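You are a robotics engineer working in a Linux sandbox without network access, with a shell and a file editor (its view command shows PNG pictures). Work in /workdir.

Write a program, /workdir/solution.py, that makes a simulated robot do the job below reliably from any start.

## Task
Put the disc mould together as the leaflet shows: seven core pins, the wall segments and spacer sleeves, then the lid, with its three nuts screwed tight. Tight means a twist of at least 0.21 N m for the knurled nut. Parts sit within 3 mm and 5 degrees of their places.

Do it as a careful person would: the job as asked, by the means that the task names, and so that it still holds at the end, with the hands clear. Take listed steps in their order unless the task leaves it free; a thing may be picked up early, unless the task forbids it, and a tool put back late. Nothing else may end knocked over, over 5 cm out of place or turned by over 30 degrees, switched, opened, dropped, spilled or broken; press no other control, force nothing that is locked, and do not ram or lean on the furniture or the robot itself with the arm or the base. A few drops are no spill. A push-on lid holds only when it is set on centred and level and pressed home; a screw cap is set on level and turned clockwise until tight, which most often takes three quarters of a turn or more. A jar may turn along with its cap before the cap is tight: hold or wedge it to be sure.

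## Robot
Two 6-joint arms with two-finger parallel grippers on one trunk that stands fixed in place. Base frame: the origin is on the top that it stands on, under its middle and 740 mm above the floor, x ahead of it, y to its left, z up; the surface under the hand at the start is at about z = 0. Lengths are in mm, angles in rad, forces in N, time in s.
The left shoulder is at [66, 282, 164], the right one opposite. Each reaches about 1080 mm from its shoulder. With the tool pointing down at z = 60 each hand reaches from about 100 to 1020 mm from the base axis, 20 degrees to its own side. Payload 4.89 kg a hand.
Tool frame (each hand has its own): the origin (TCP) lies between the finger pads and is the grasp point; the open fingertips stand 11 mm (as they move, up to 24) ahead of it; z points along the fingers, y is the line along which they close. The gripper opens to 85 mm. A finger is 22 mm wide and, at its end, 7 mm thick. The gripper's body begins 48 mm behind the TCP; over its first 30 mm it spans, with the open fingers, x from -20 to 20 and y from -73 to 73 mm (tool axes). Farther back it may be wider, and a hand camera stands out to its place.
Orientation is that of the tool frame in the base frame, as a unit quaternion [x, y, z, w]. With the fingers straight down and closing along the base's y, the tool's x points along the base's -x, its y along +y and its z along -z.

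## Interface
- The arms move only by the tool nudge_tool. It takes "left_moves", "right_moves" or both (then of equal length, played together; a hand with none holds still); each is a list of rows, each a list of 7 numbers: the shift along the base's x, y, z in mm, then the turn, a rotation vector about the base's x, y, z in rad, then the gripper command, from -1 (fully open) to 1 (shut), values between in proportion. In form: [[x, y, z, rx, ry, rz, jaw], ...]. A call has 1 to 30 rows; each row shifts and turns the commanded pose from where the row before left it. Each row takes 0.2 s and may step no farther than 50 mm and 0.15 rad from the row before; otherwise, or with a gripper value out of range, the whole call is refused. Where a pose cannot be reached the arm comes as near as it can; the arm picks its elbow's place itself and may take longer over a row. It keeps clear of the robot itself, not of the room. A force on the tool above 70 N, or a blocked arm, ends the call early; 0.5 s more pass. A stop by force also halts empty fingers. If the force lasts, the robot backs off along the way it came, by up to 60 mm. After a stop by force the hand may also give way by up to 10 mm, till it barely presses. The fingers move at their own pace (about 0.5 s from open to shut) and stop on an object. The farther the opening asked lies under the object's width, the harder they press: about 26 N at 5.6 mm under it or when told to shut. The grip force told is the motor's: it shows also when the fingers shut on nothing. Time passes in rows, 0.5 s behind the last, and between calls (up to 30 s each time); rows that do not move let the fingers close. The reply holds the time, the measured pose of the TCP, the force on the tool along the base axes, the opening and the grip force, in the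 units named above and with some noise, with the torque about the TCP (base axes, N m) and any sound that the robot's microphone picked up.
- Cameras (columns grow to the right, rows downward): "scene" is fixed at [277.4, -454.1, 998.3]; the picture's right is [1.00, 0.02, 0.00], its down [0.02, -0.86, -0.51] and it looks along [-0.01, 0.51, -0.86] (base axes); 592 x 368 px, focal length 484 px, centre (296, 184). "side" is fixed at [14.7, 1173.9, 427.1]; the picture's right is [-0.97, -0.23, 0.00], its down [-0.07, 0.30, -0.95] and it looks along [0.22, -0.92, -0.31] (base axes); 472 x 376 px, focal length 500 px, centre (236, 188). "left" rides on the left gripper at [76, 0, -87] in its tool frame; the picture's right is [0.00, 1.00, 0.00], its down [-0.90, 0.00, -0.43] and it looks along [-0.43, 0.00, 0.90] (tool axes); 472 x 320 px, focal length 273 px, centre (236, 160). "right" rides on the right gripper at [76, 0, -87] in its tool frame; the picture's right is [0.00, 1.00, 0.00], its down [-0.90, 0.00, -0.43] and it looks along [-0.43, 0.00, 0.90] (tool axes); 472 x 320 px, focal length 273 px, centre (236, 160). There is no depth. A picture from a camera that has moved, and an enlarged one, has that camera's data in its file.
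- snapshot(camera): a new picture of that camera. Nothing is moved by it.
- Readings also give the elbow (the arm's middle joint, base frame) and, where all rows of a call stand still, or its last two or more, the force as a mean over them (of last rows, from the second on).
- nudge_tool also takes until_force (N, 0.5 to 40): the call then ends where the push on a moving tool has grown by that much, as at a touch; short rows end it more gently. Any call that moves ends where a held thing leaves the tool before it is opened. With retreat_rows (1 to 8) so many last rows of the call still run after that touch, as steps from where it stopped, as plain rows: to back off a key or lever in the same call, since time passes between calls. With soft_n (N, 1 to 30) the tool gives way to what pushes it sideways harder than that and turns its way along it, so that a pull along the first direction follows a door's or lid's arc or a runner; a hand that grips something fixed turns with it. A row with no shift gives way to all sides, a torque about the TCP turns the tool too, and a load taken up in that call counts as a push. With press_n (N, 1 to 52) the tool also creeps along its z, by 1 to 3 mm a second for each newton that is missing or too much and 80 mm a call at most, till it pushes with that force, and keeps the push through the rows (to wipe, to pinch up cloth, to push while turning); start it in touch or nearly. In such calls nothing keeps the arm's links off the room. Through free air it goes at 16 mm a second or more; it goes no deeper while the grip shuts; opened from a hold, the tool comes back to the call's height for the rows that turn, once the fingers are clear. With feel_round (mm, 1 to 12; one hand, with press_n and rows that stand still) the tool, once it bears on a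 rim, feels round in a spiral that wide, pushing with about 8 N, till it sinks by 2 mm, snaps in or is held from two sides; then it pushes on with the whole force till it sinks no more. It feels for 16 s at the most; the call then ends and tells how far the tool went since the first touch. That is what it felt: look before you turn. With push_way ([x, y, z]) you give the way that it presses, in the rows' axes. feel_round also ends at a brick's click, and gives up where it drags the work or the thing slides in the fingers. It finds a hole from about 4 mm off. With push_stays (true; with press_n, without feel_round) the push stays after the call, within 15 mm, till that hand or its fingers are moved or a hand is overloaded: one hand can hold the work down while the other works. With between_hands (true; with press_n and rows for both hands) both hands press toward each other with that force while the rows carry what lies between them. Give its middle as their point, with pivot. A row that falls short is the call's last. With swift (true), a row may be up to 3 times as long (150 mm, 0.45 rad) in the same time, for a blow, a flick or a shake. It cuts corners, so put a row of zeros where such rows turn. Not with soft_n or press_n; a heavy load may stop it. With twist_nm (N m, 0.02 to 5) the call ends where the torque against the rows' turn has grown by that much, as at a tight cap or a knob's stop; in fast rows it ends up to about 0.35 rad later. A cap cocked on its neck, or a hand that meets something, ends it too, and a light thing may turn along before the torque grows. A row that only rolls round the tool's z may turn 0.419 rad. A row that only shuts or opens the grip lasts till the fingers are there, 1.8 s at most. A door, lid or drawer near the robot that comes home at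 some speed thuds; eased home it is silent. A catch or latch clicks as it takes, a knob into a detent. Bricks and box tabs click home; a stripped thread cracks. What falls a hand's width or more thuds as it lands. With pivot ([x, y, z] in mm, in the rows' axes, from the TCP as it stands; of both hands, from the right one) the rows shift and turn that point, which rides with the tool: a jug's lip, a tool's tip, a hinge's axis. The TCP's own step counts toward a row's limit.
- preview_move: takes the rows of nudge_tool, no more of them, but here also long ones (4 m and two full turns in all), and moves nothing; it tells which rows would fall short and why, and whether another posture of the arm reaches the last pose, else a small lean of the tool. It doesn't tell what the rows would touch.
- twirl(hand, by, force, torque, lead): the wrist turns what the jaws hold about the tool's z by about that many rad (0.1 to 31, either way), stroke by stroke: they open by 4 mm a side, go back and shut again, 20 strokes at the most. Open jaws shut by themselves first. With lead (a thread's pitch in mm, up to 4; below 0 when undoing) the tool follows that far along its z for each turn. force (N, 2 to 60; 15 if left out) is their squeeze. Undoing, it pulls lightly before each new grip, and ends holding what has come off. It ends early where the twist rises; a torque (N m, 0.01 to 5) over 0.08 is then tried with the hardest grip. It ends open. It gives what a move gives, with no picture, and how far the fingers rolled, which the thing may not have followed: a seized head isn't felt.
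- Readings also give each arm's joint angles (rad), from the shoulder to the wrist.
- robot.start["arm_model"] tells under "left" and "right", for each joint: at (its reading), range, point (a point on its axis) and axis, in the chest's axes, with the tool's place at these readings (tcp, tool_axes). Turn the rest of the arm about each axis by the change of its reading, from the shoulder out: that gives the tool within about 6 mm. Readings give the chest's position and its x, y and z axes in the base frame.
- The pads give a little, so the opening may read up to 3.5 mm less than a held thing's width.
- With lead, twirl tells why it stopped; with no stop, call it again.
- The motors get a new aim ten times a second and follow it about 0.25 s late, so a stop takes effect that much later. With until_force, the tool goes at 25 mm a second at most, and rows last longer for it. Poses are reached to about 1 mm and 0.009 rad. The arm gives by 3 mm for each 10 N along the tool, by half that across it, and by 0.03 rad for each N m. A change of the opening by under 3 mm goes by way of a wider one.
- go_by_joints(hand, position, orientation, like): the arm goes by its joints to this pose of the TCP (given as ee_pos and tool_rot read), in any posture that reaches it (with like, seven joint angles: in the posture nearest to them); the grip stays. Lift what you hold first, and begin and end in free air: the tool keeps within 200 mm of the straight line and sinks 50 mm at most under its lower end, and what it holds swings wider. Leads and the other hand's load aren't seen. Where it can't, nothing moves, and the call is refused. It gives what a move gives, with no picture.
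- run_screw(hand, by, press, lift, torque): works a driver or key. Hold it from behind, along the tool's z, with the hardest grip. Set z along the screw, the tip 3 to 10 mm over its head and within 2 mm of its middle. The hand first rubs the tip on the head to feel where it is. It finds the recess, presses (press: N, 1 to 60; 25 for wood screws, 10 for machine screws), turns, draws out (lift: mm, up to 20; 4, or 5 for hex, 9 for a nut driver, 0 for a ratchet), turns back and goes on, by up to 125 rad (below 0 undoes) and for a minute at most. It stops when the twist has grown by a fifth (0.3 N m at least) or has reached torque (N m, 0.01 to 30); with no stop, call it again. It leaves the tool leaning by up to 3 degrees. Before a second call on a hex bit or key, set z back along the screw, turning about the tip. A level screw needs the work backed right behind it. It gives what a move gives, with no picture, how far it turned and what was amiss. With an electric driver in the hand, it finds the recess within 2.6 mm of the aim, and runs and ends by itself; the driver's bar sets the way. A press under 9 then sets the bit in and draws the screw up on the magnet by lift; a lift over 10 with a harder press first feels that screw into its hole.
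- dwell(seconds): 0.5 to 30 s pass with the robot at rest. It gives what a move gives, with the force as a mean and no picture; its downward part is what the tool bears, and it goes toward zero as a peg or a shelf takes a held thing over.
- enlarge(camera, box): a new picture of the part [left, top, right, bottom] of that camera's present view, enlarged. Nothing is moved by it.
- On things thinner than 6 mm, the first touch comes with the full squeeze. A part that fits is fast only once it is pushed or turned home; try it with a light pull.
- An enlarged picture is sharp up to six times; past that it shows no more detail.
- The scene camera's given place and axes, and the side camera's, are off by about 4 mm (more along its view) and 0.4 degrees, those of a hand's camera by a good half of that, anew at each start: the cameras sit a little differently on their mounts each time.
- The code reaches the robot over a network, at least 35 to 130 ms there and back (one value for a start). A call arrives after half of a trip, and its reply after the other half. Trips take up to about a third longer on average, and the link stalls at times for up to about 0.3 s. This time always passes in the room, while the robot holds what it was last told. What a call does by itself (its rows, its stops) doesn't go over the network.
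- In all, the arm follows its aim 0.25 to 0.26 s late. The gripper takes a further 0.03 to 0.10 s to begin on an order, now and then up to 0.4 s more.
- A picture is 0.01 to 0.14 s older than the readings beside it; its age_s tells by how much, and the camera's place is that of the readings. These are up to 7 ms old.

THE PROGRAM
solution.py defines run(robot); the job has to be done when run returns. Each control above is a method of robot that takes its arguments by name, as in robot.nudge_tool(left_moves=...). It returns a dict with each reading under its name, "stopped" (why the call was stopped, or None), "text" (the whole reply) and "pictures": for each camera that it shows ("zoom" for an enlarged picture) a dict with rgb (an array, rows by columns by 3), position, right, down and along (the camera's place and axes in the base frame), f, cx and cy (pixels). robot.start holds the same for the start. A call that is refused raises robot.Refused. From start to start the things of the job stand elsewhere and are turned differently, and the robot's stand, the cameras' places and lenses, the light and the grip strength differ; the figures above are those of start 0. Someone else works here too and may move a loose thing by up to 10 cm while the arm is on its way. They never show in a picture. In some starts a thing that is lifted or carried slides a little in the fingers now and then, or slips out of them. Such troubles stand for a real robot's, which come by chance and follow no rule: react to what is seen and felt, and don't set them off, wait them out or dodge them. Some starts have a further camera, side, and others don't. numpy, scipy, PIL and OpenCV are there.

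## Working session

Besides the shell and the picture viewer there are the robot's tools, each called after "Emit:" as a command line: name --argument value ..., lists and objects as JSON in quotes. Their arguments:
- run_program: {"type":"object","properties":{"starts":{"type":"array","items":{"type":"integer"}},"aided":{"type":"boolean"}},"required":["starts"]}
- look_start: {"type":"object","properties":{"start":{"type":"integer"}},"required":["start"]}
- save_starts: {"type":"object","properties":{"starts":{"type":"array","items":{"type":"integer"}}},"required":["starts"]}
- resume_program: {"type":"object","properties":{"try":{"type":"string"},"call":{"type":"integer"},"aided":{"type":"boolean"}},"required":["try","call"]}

Start 0 reads:
time: 0.0
left_ee_pos: [471.6, 303.5, 326.9]
left_tool_rot: [0.0, 1.0, 0.0, 0.0]
left_contact_force: [-0.3, -0.4, 0.1]
left_wrist_torque: [-0.03, -0.02, -0.02]
left_width: 85.0
left_finger_force: 0.0
left_joint angles: [-0.044, -0.202, 0.0, 1.803, 1.6, 1.571, -0.044]
left_elbow: [-25.1, 409.9, 581.9]
right_ee_pos: [577.0, -243.0, 271.7]
right_tool_rot: [0.0, 1.0, 0.0, 0.0]
right_contact_force: [-0.5, -0.1, 0.2]
right_wrist_torque: [0.04, -0.01, 0.0]
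right_width: 85.2
right_finger_force: 0.1
right_joint angles: [0.082, 0.105, 0.0, 1.653, 1.758, 1.571, 0.082]
right_elbow: [104.1, -411.6, 588.2]
chest position: [-0.1, -0.0, 164.1]
chest axes: [[1.0, 0.0, 0.0], [0.0, 1.0, 0.0], [0.0, 0.0, 1.0]]
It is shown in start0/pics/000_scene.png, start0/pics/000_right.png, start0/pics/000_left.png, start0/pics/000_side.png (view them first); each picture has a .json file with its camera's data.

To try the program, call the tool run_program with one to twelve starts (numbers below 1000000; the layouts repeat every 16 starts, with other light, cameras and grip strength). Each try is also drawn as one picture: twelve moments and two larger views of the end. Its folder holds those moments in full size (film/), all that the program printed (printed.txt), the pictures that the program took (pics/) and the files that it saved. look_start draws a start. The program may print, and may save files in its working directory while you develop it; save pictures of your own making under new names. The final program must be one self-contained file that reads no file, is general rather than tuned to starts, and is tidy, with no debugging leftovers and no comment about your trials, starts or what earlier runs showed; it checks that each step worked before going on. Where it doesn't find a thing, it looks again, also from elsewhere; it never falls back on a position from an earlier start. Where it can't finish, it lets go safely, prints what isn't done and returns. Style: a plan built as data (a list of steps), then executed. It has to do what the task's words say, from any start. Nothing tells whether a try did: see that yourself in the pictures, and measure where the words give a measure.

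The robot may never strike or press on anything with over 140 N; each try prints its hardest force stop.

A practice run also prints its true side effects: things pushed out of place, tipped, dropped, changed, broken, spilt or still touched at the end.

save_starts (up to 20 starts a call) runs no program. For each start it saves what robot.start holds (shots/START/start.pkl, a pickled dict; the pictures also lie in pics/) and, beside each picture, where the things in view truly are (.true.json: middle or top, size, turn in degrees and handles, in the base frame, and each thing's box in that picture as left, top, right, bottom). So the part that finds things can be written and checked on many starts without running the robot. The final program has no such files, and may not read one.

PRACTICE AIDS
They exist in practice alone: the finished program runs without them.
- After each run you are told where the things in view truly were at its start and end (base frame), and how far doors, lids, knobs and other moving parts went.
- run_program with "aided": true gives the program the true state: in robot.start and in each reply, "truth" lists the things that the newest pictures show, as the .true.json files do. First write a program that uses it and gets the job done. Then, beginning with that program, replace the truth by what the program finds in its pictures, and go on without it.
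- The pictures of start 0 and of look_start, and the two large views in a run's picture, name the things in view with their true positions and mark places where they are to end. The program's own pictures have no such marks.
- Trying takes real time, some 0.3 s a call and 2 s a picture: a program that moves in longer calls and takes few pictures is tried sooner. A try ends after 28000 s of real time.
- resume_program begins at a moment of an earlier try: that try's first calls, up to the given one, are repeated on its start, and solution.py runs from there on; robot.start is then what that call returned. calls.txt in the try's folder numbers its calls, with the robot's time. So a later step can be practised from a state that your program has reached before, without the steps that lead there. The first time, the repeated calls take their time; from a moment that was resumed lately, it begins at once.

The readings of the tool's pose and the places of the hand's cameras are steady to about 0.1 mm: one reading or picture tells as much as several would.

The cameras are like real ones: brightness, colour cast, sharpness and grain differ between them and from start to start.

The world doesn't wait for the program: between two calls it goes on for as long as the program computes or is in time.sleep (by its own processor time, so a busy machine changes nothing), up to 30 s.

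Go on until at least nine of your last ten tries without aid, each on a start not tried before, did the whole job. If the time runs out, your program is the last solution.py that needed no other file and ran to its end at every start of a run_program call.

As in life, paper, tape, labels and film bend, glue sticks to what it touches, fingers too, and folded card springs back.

```bash
cd /workdir; ls -laR . | head -50; nproc; free -g; python3 -c "import numpy, scipy, cv2, PIL; print(numpy.__version__, scipy.__version__, cv2.__version__, PIL.__version__)"; python3 --version; for f in start0/pics/*.json; do echo $f; cat $f; echo; done
```

```text
.:
total 16
drwxr-xr-x  4 agent agent 4096 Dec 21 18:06 .
drwxr-xr-x 22 root  root  4096 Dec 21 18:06 ..
drwxr-xr-x  2 agent agent 4096 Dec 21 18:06 pics
drwxr-xr-x  3 agent agent 4096 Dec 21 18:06 start0

./pics:
total 8
drwxr-xr-x 2 agent agent 4096 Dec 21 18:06 .
drwxr-xr-x 4 agent agent 4096 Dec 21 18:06 ..

./start0:
total 12
drwxr-xr-x 3 agent agent 4096 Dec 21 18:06 .
drwxr-xr-x 4 agent agent 4096 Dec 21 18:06 ..
drwxr-xr-x 2 agent agent 4096 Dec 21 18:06 pics

./start0/pics:
total 1024
drwxr-xr-x 2 agent agent   4096 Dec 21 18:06 .
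drwxr-xr-x 3 agent agent   4096 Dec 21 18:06 ..
-rw-r--r-- 1 agent agent    192 Jan  1  1970 000_left.json
-rw-r--r-- 1 agent agent 237598 Jan  1  1970 000_left.png
-rw-r--r-- 1 agent agent    190 Jan  1  1970 000_right.json
-rw-r--r-- 1 agent agent 169258 Jan  1  1970 000_right.png
-rw-r--r-- 1 agent agent    192 Jan  1  1970 000_scene.json
-rw-r--r-- 1 agent agent 330282 Jan  1  1970 000_scene.png
-rw-r--r-- 1 agent agent    195 Jan  1  1970 000_side.json
-rw-r--r-- 1 agent agent 274677 Jan  1  1970 000_side.png
2
               total        used        free      shared  buff/cache   available
Mem:               3           0           3           0           0           3
Swap:              0           0           0
2.3.5 1.16.1 4.12.0 12.3.0
Python 3.13.15
start0/pics/000_left.json
{"position": [395.5, 303.1, 414.7], "right": [-0.0003, 1.0, 0.0002], "down": [0.9022, 0.0002, 0.4314], "along": [0.4314, 0.0002, -0.9022], "f": 273.1, "cx": 236.0, "cy": 160.0, "age_s": 0.113}
start0/pics/000_right.json
{"position": [501.8, -243.1, 359.0], "right": [-0.0003, 1.0, 0.0005], "down": [0.9026, 0.0, 0.4306], "along": [0.4306, 0.0007, -0.9026], "f": 273.1, "cx": 236.0, "cy": 160.0, "age_s": 0.084}
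start0/pics/000_scene.json
{"position": [277.4, -454.1, 998.3], "right": [0.9997, 0.0233, 0.0], "down": [0.02, -0.8577, -0.5138], "along": [-0.012, 0.5136, -0.8579], "f": 484.5, "cx": 296.0, "cy": 184.0, "age_s": 0.104}
start0/pics/000_side.json
{"position": [14.7, 1173.9, 427.1], "right": [-0.9722, -0.234, 0.0], "down": [-0.0734, 0.3048, -0.9496], "along": [0.2223, -0.9232, -0.3135], "f": 499.7, "cx": 236.0, "cy": 188.0, "age_s": 0.107}
```

View /workdir/start0/pics/000_scene.png

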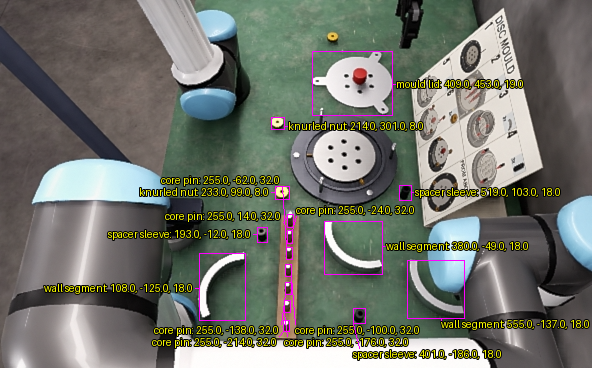

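View /workdir/start0/pics/000_right.png

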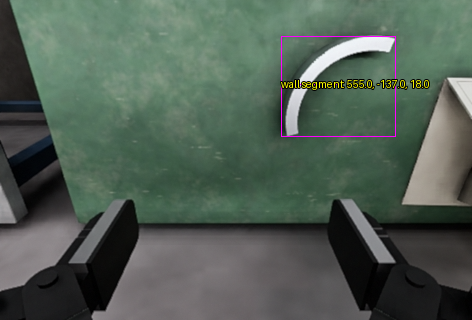

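View /workdir/start0/pics/000_left.png

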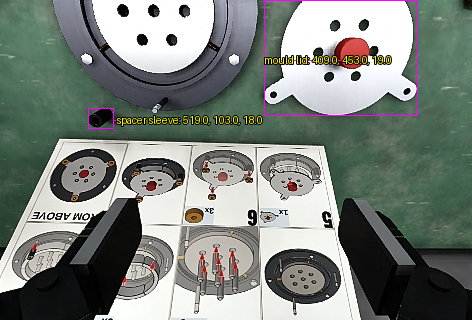

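View /workdir/start0/pics/000_side.png

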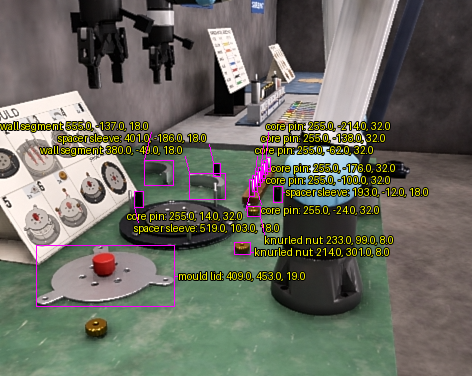

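Emit:
save_starts --starts '[0,1,2,3,4,5,6,7,8,9,10,11,12,13,14,15]'

```text
shots/0: start.pkl, pics/000_scene.true.json, pics/000_right.true.json, pics/000_left.true.json, pics/000_side.true.json
shots/1: start.pkl, pics/000_scene.true.json, pics/000_right.true.json, pics/000_left.true.json, pics/000_side.true.json
shots/2: start.pkl, pics/000_scene.true.json, pics/000_right.true.json, pics/000_left.true.json, pics/000_side.true.json
shots/3: start.pkl, pics/000_scene.true.json, pics/000_right.true.json, pics/000_left.true.json, pics/000_side.true.json
shots/4: start.pkl, pics/000_scene.true.json, pics/000_right.true.json, pics/000_left.true.json, pics/000_side.true.json
shots/5: start.pkl, pics/000_scene.true.json, pics/000_right.true.json, pics/000_left.true.json, pics/000_side.true.json
shots/6: start.pkl, pics/000_scene.true.json, pics/000_right.true.json, pics/000_left.true.json, pics/000_side.true.json
shots/7: start.pkl, pics/000_scene.true.json, pics/000_right.true.json, pics/000_left.true.json, pics/000_side.true.json
shots/8: start.pkl, pics/000_scene.true.json, pics/000_right.true.json, pics/000_left.true.json, pics/000_side.true.json
shots/9: start.pkl, pics/000_scene.true.json, pics/000_right.true.json, pics/000_left.true.json, pics/000_side.true.json
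shots/10: start.pkl, pics/000_scene.true.json, pics/000_right.true.json, pics/000_left.true.json, pics/000_side.true.json
shots/11: start.pkl, pics/000_scene.true.json, pics/000_right.true.json, pics/000_left.true.json, pics/000_side.true.json
shots/12: start.pkl, pics/000_scene.true.json, pics/000_right.true.json, pics/000_left.true.json, pics/000_side.true.json
shots/13: start.pkl, pics/000_scene.true.json, pics/000_right.true.json, pics/000_left.true.json, pics/000_side.true.json
shots/14: start.pkl, pics/000_scene.true.json, pics/000_right.true.json, pics/000_left.true.json, pics/000_side.true.json
shots/15: start.pkl, pics/000_scene.true.json, pics/000_right.true.json, pics/000_left.true.json, pics/000_side.true.json
```

Emit:
look_start --start 1

```text
time: 0.0
left_ee_pos: [385.6, -46.5, 325.5]
left_tool_rot: [0.0, 1.0, 0.0, 0.0]
left_contact_force: [0.1, -0.7, 0.1]
left_wrist_torque: [0.02, 0.02, 0.01]
left_width: 85.3
left_finger_force: 0.1
left_joint angles: [0.724, 0.145, 0.0, 1.47, 1.614, 1.571, 0.724]
left_elbow: [103.9, 371.5, 584.7]
right_ee_pos: [172.4, -812.1, 348.5]
right_tool_rot: [0.0, 1.0, 0.0, 0.0]
right_contact_force: [-0.7, 0.1, 0.3]
right_wrist_torque: [-0.05, 0.01, 0.01]
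right_width: 85.2
right_finger_force: 0.0
right_joint angles: [-1.628, -0.253, 0.0, 1.785, 1.532, 1.571, -1.628]
right_elbow: [71.9, -312.2, 574.8]
chest position: [-0.1, -0.0, 164.1]
chest axes: [[1.0, 0.0004, 0.0], [-0.0004, 1.0, 0.0], [0.0, 0.0, 1.0]]
pictures: runs/002_start1/pics/000_scene.png, runs/002_start1/pics/000_right.png, runs/002_start1/pics/000_left.png, runs/002_start1/pics/000_side.png
```

```bash
cd /workdir; cat shots/0/pics/000_scene.true.json; echo; cat shots/0/pics/000_left.true.json; echo; ls shots/*/pics | head -30; python3 -c "
import pickle,numpy as np
d=pickle.load(open('shots/0/start.pkl','rb'))
for k,v in d.items():
    if k=='pictures':
        for c,p in v.items(): print(c,{a:(b.shape if hasattr(b,'shape') else b) for a,b in p.items()})
    else: print(k,':',v)
"
```

```text
{"time_s": 0.0, "things": [{"name": "core pin", "centre": [255.0, 14.0, 32.0], "size": [12.0, 12.0, 54.0], "yaw": 90.0, "tilt": 0, "foot_top_z": [5.0, 59.0], "box": [287, 214, 293, 227]}, {"name": "core pin", "centre": [255.0, -24.0, 32.0], "size": [12.0, 12.0, 54.0], "yaw": 90.0, "tilt": 0, "foot_top_z": [5.0, 59.0], "box": [287, 230, 292, 243]}, {"name": "core pin", "centre": [255.0, -62.0, 32.0], "size": [12.0, 12.0, 54.0], "yaw": 90.0, "tilt": 0, "foot_top_z": [5.0, 59.0], "box": [286, 247, 292, 259]}, {"name": "core pin", "centre": [255.0, -100.0, 32.0], "size": [12.0, 12.0, 54.0], "yaw": 90.0, "tilt": 0, "foot_top_z": [5.0, 59.0], "box": [285, 264, 291, 276]}, {"name": "core pin", "centre": [255.0, -138.0, 32.0], "size": [12.0, 12.0, 54.0], "yaw": 90.0, "tilt": 0, "foot_top_z": [5.0, 59.0], "box": [285, 282, 291, 294]}, {"name": "core pin", "centre": [255.0, -176.0, 32.0], "size": [12.0, 12.0, 54.0], "yaw": 90.0, "tilt": 0, "foot_top_z": [5.0, 59.0], "box": [284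, 300, 290, 312]}, {"name": "core pin", "centre": [255.0, -214.0, 32.0], "size": [12.0, 12.0, 54.0], "yaw": 90.0, "tilt": 0, "foot_top_z": [5.0, 59.0], "box": [283, 320, 289, 331]}, {"name": "wall segment", "centre": [380.0, -49.0, 18.0], "size": [156.0, 52.0, 36.0], "yaw": 139.0, "tilt": 0, "foot_top_z": [0.0, 36.0], "box": [324, 221, 382, 274]}, {"name": "spacer sleeve", "centre": [193.0, -12.0, 18.0], "size": [20.0, 20.0, 36.0], "yaw": 31.0, "tilt": 0, "foot_top_z": [0.0, 36.0], "box": [257, 227, 267, 242]}, {"name": "wall segment", "centre": [108.0, -125.0, 18.0], "size": [156.0, 52.0, 36.0], "yaw": 63.0, "tilt": 0, "foot_top_z": [0.0, 36.0], "box": [199, 253, 245, 320]}, {"name": "spacer sleeve", "centre": [401.0, -186.0, 18.0], "size": [20.0, 20.0, 36.0], "yaw": -110.0, "tilt": 0, "foot_top_z": [0.0, 36.0], "box": [353, 308, 365, 323]}, {"name": "wall segment", "centre": [555.0, -137.0, 18.0], "size": [156.0, 52.0, 36.0], "yaw": 136.0, "tilt": 0, "foot_top_z": [0.0, 36.0], "box": [407, 260, 464, 318]}, {"name": "spacer sleeve", "centre": [519.0, 103.0, 18.0], "size": [20.0, 20.0, 36.0], "yaw": -46.0, "tilt": 0, "foot_top_z": [0.0, 36.0], "box": [399, 185, 411, 200]}, {"name": "mould lid", "centre": [409.0, 453.0, 19.0], "size": [223.0, 216.0, 38.0], "yaw": 92.0, "tilt": 0, "foot_top_z": [0.0, 38.0], "box": [312, 51, 392, 115]}, {"name": "knurled nut", "centre": [233.0, 99.0, 8.0], "size": [31.0, 31.0, 16.0], "yaw": 102.0, "tilt": 0, "foot_top_z": [0.0, 16.0], "box": [275, 186, 289, 199]}, {"name": "knurled nut", "centre": [214.0, 301.0, 8.0], "size": [31.0, 31.0, 16.0], "yaw": -180.0, "tilt": 0, "foot_top_z": [0.0, 16.0], "box": [271, 117, 284, 129]}]}
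{"time_s": 0.0, "things": [{"name": "core pin", "centre": [255.0, 14.0, 32.0], "size": [12.0, 12.0, 54.0], "yaw": 90.0, "tilt": 0, "foot_top_z": [5.0, 59.0]}, {"name": "core pin", "centre": [255.0, -24.0, 32.0], "size": [12.0, 12.0, 54.0], "yaw": 90.0, "tilt": 0, "foot_top_z": [5.0, 59.0]}, {"name": "core pin", "centre": [255.0, -62.0, 32.0], "size": [12.0, 12.0, 54.0], "yaw": 90.0, "tilt": 0, "foot_top_z": [5.0, 59.0]}, {"name": "core pin", "centre": [255.0, -100.0, 32.0], "size": [12.0, 12.0, 54.0], "yaw": 90.0, "tilt": 0, "foot_top_z": [5.0, 59.0]}, {"name": "core pin", "centre": [255.0, -138.0, 32.0], "size": [12.0, 12.0, 54.0], "yaw": 90.0, "tilt": 0, "foot_top_z": [5.0, 59.0]}, {"name": "core pin", "centre": [255.0, -176.0, 32.0], "size": [12.0, 12.0, 54.0], "yaw": 90.0, "tilt": 0, "foot_top_z": [5.0, 59.0]}, {"name": "core pin", "centre": [255.0, -214.0, 32.0], "size": [12.0, 12.0, 54.0], "yaw": 90.0, "tilt": 0, "foot_top_z": [5.0, 59.0]}, {"name": "wall segment", "centre": [380.0, -49.0, 18.0], "size": [156.0, 52.0, 36.0], "yaw": 139.0, "tilt": 0, "foot_top_z": [0.0, 36.0]}, {"name": "spacer sleeve", "centre": [193.0, -12.0, 18.0], "size": [20.0, 20.0, 36.0], "yaw": 31.0, "tilt": 0, "foot_top_z": [0.0, 36.0]}, {"name": "wall segment", "centre": [108.0, -125.0, 18.0], "size": [156.0, 52.0, 36.0], "yaw": 63.0, "tilt": 0, "foot_top_z": [0.0, 36.0]}, {"name": "spacer sleeve", "centre": [401.0, -186.0, 18.0], "size": [20.0, 20.0, 36.0], "yaw": -110.0, "tilt": 0, "foot_top_z": [0.0, 36.0]}, {"name": "wall segment", "centre": [555.0, -137.0, 18.0], "size": [156.0, 52.0, 36.0], "yaw": 136.0, "tilt": 0, "foot_top_z": [0.0, 36.0]}, {"name": "spacer sleeve", "centre": [519.0, 103.0, 18.0], "size": [20.0, 20.0, 36.0], "yaw": -46.0, "tilt": 0, "foot_top_z": [0.0, 36.0], "box":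 [88, 108, 113, 128]}, {"name": "mould lid", "centre": [409.0, 453.0, 19.0], "size": [223.0, 216.0, 38.0], "yaw": 92.0, "tilt": 0, "foot_top_z": [0.0, 38.0], "box": [264, 0, 417, 115]}, {"name": "knurled nut", "centre": [233.0, 99.0, 8.0], "size": [31.0, 31.0, 16.0], "yaw": 102.0, "tilt": 0, "foot_top_z": [0.0, 16.0]}, {"name": "knurled nut", "centre": [214.0, 301.0, 8.0], "size": [31.0, 31.0, 16.0], "yaw": -180.0, "tilt": 0, "foot_top_z": [0.0, 16.0]}]}
shots/0/pics:
000_left.json
000_left.png
000_left.true.json
000_right.json
000_right.png
000_right.true.json
000_scene.json
000_scene.png
000_scene.true.json
000_side.json
000_side.png
000_side.true.json

shots/1/pics:
000_left.json
000_left.png
000_left.true.json
000_right.json
000_right.png
000_right.true.json
000_scene.json
000_scene.png
000_scene.true.json
000_side.json
000_side.png
000_side.true.json

shots/10/pics:
000_left.json
stopped : None
text : time: 0.0
left_ee_pos: [471.6, 303.5, 326.9]
left_tool_rot: [0.0, 1.0, 0.0, 0.0]
left_contact_force: [-0.3, -0.4, 0.1]
left_wrist_torque: [-0.03, -0.02, -0.02]
left_width: 85.0
left_finger_force: 0.0
left_joint angles: [-0.044, -0.202, 0.0, 1.803, 1.6, 1.571, -0.044]
left_elbow: [-25.1, 409.9, 581.9]
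right_ee_pos: [577.0, -243.0, 271.7]
right_tool_rot: [0.0, 1.0, 0.0, 0.0]
right_contact_force: [-0.5, -0.1, 0.2]
right_wrist_torque: [0.04, -0.01, 0.0]
right_width: 85.2
right_finger_force: 0.1
right_joint angles: [0.082, 0.105, 0.0, 1.653, 1.758, 1.571, 0.082]
right_elbow: [104.1, -411.6, 588.2]
chest position: [-0.1, -0.0, 164.1]
chest axes: [[1.0, 0.0, 0.0], [0.0, 1.0, 0.0], [0.0, 0.0, 1.0]]
time : 0.0
left_ee_pos : [471.6, 303.5, 326.9]
left_tool_rot : [0.0, 1.0, 0.0, 0.0]
left_contact_force : [-0.3, -0.4, 0.1]
left_wrist_torque : [-0.03, -0.02, -0.02]
left_width : 85.0
left_finger_force : 0.0
left_joint angles : [-0.044, -0.202, 0.0, 1.803, 1.6, 1.571, -0.044]
left_elbow : [-25.1, 409.9, 581.9]
right_ee_pos : [577.0, -243.0, 271.7]
right_tool_rot : [0.0, 1.0, 0.0, 0.0]
right_contact_force : [-0.5, -0.1, 0.2]
right_wrist_torque : [0.04, -0.01, 0.0]
right_width : 85.2
right_finger_force : 0.1
right_joint angles : [0.082, 0.105, 0.0, 1.653, 1.758, 1.571, 0.082]
right_elbow : [104.1, -411.6, 588.2]
chest position : [-0.1, -0.0, 164.1]
chest axes : [[1.0, 0.0, 0.0], [0.0, 1.0, 0.0], [0.0, 0.0, 1.0]]
scene {'position': (3,), 'right': (3,), 'down': (3,), 'along': (3,), 'f': 484.5, 'cx': 296.0, 'cy': 184.0, 'age_s': 0.104, 'rgb': (368, 592, 3)}
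right {'position': (3,), 'right': (3,), 'down': (3,), 'along': (3,), 'f': 273.1, 'cx': 236.0, 'cy': 160.0, 'age_s': 0.084, 'rgb': (320, 472, 3)}
left {'position': (3,), 'right': (3,), 'down': (3,), 'along': (3,), 'f': 273.1, 'cx': 236.0, 'cy': 160.0, 'age_s': 0.113, 'rgb': (320, 472, 3)}
side {'position': (3,), 'right': (3,), 'down': (3,), 'along': (3,), 'f': 499.7, 'cx': 236.0, 'cy': 188.0, 'age_s': 0.107, 'rgb': (376, 472, 3)}
arm_model : {'left': {'at': [-0.04328, -0.20263, 0.0, 1.8024, 1.60029, 1.57027, -0.04294], 'range': [[-2.96706, 2.96706], [-1.65806, 1.95477], [0.0, 0.0], [0.03491, 2.86234], [-1.15192, 4.76475], [-2.96706, 2.96706], [-3.05433, 3.05433]], 'point': [[60.0, 420.0, 0.0], [66.0, 282.1, 0.0], [66.0, 282.1, 0.0], [-25.1, 409.3, 416.3], [366.3, 426.2, 405.0], [371.8, 299.4, 405.0], [471.8, 303.6, 305.0]], 'axis': [[0.0, 0.0, -1.0], [-0.0432, 0.9991, 0.0], [0.0, 0.0, 0.0], [-0.0432, 0.9991, 0.0], [0.0432, -0.9991, 0.0], [0.9991, 0.0432, 0.0004], [-0.0004, 0.0004, 1.0]], 'slides': [False, False, False, False, False, False, False], 'tcp': [471.8, 303.6, 163.0], 'tool_axes': [[-1.0, -0.0003, -0.0004], [-0.0003, 1.0, -0.0004], [0.0004, -0.0004, -1.0]]}, 'right': {'at': [0.08221, 0.10559, 0.0, 1.6523, 1.7579, 1.5708, 0.08221], 'range': [[-2.96706, 2.96706], [-1.65806, 1.95477], [0.0, 0.0], [0.03491, 2.86234], [-1.15192, 4.76475], [-2.96706, 2.96706], [-3.05433, 3.05433]], 'point': [[60.0, -420.0, 0.0], [48.7, -282.5, 0.0], [48.7, -282.5, 0.0], [104.1, -409.3, 422.7], [487.9, -377.7, 349.7], [477.5, -251.1, 349.7], [577.1, -242.9, 249.7]], 'axis': [[0.0, 0.0, 1.0], [-0.0822, 0.9966, 0.0], [0.0, 0.0, 0.0], [-0.0822, 0.9966, 0.0], [0.0822, -0.9966, 0.0], [-0.9966, -0.0822, 0.0], [0.0, 0.0, -1.0]], 'slides': [False, False, False, False, False, False, False], 'tcp':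 [577.1, -242.9, 107.7], 'tool_axes': [[-1.0, 0.0, 0.0], [0.0, 1.0, 0.0], [0.0, 0.0, -1.0]]}}
```

```bash
cd /workdir; mkdir -p dev; python3 -c "
import pickle,numpy as np,cv2
for g in range(4):
    ims=[]
    for s in range(g*4,g*4+4):
        d=pickle.load(open(f'shots/{s}/start.pkl','rb'))
        im=d['pictures']['scene']['rgb'][:,:,::-1].copy()
        print(s,im.shape,list(d['pictures']),d['left_ee_pos'],d['right_ee_pos'],d['pictures']['scene']['position'],d['pictures']['scene']['f'],d['pictures']['left']['f'],d['pictures']['left']['rgb'].shape)
        im=cv2.resize(im,(888,552),interpolation=cv2.INTER_CUBIC)
        cv2.putText(im,str(s),(10,30),0,1,(0,255,255),2)
        ims.append(im)
    cv2.imwrite(f'dev/sc{g}.png',np.vstack([np.hstack(ims[:2]),np.hstack(ims[2:])]))
"
```

```text
0 (368, 592, 3) ['scene', 'right', 'left', 'side'] [471.6, 303.5, 326.9] [577.0, -243.0, 271.7] [ 277.4 -454.1  998.3] 484.5 273.1 (320, 472, 3)
1 (368, 592, 3) ['scene', 'right', 'left', 'side'] [385.6, -46.5, 325.5] [172.4, -812.1, 348.5] [226.9 613.8 737.9] 435.1 273.1 (320, 472, 3)
2 (368, 592, 3) ['scene', 'right', 'left', 'side'] [559.7, 38.9, 323.7] [518.5, -395.8, 295.2] [291.6 955.3 757.4] 357.6 273.1 (320, 472, 3)
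3 (368, 592, 3) ['scene', 'right', 'left', 'side'] [387.1, -34.7, 329.6] [303.1, -775.3, 342.5] [ 47.7 815.7 725.6] 379.0 273.1 (320, 472, 3)
4 (368, 592, 3) ['scene', 'right', 'left', 'side'] [559.4, 43.7, 313.5] [633.1, -445.2, 306.4] [-21.1 914.  820.2] 422.0 273.1 (320, 472, 3)
5 (368, 592, 3) ['scene', 'right', 'left', 'side'] [388.3, -10.7, 366.1] [523.4, -529.6, 350.2] [283.9 894.7 839.6] 375.1 273.1 (320, 472, 3)
6 (368, 592, 3) ['scene', 'right', 'left', 'side'] [579.6, 198.3, 302.4] [475.6, -297.0, 329.9] [509.8 953.2 777.1] 348.2 273.1 (320, 472, 3)
7 (368, 592, 3) ['scene', 'right', 'left', 'side'] [560.9, 15.4, 307.3] [526.5, -556.7, 323.5] [295.3 915.7 877.7] 402.6 273.1 (320, 472, 3)
8 (368, 592, 3) ['scene', 'right', 'left', 'side'] [559.7, -36.8, 323.6] [207.5, -922.7, 308.6] [-102.   -18.3  840.6] 286.4 273.1 (320, 472, 3)
9 (368, 592, 3) ['scene', 'right', 'left', 'side'] [387.7, -24.0, 367.4] [403.3, -440.2, 343.3] [  55.6 -996.9  701.5] 384.1 273.1 (320, 472, 3)
10 (368, 592, 3) ['scene', 'right', 'left', 'side'] [386.5, -36.6, 343.1] [315.7, -788.4, 310.0] [678.8 711.6 761.9] 404.3 273.1 (320, 472, 3)
11 (368, 592, 3) ['scene', 'right', 'left', 'side'] [557.5, -63.6, 305.8] [207.8, -914.5, 372.1] [-98.3 -17.9 843.5] 286.0 273.1 (320, 472, 3)
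12 (368, 592, 3) ['scene', 'right', 'left', 'side'] [550.7, 107.4, 326.9] [624.0, -494.5, 318.1] [ 37.5 967.1 835. ] 419.8 273.1 (320, 472, 3)
13 (368, 592, 3) ['scene', 'right', 'left', 'side'] [557.6, 62.0, 326.1] [477.8, -293.9, 326.0] [ 107.1 1028.1  703.8] 410.2 273.1 (320, 472, 3)
14 (368, 592, 3) ['scene', 'right', 'left', 'side'] [641.2, 90.2, 269.2] [546.5, -418.4, 368.1] [343.9 891.6 777.8] 416.2 273.1 (320, 472, 3)
15 (368, 592, 3) ['scene', 'right', 'left', 'side'] [380.9, -75.2, 354.6] [297.9, -771.7, 278.2] [-97.8   0.9 841.8] 289.6 273.1 (320, 472, 3)
```

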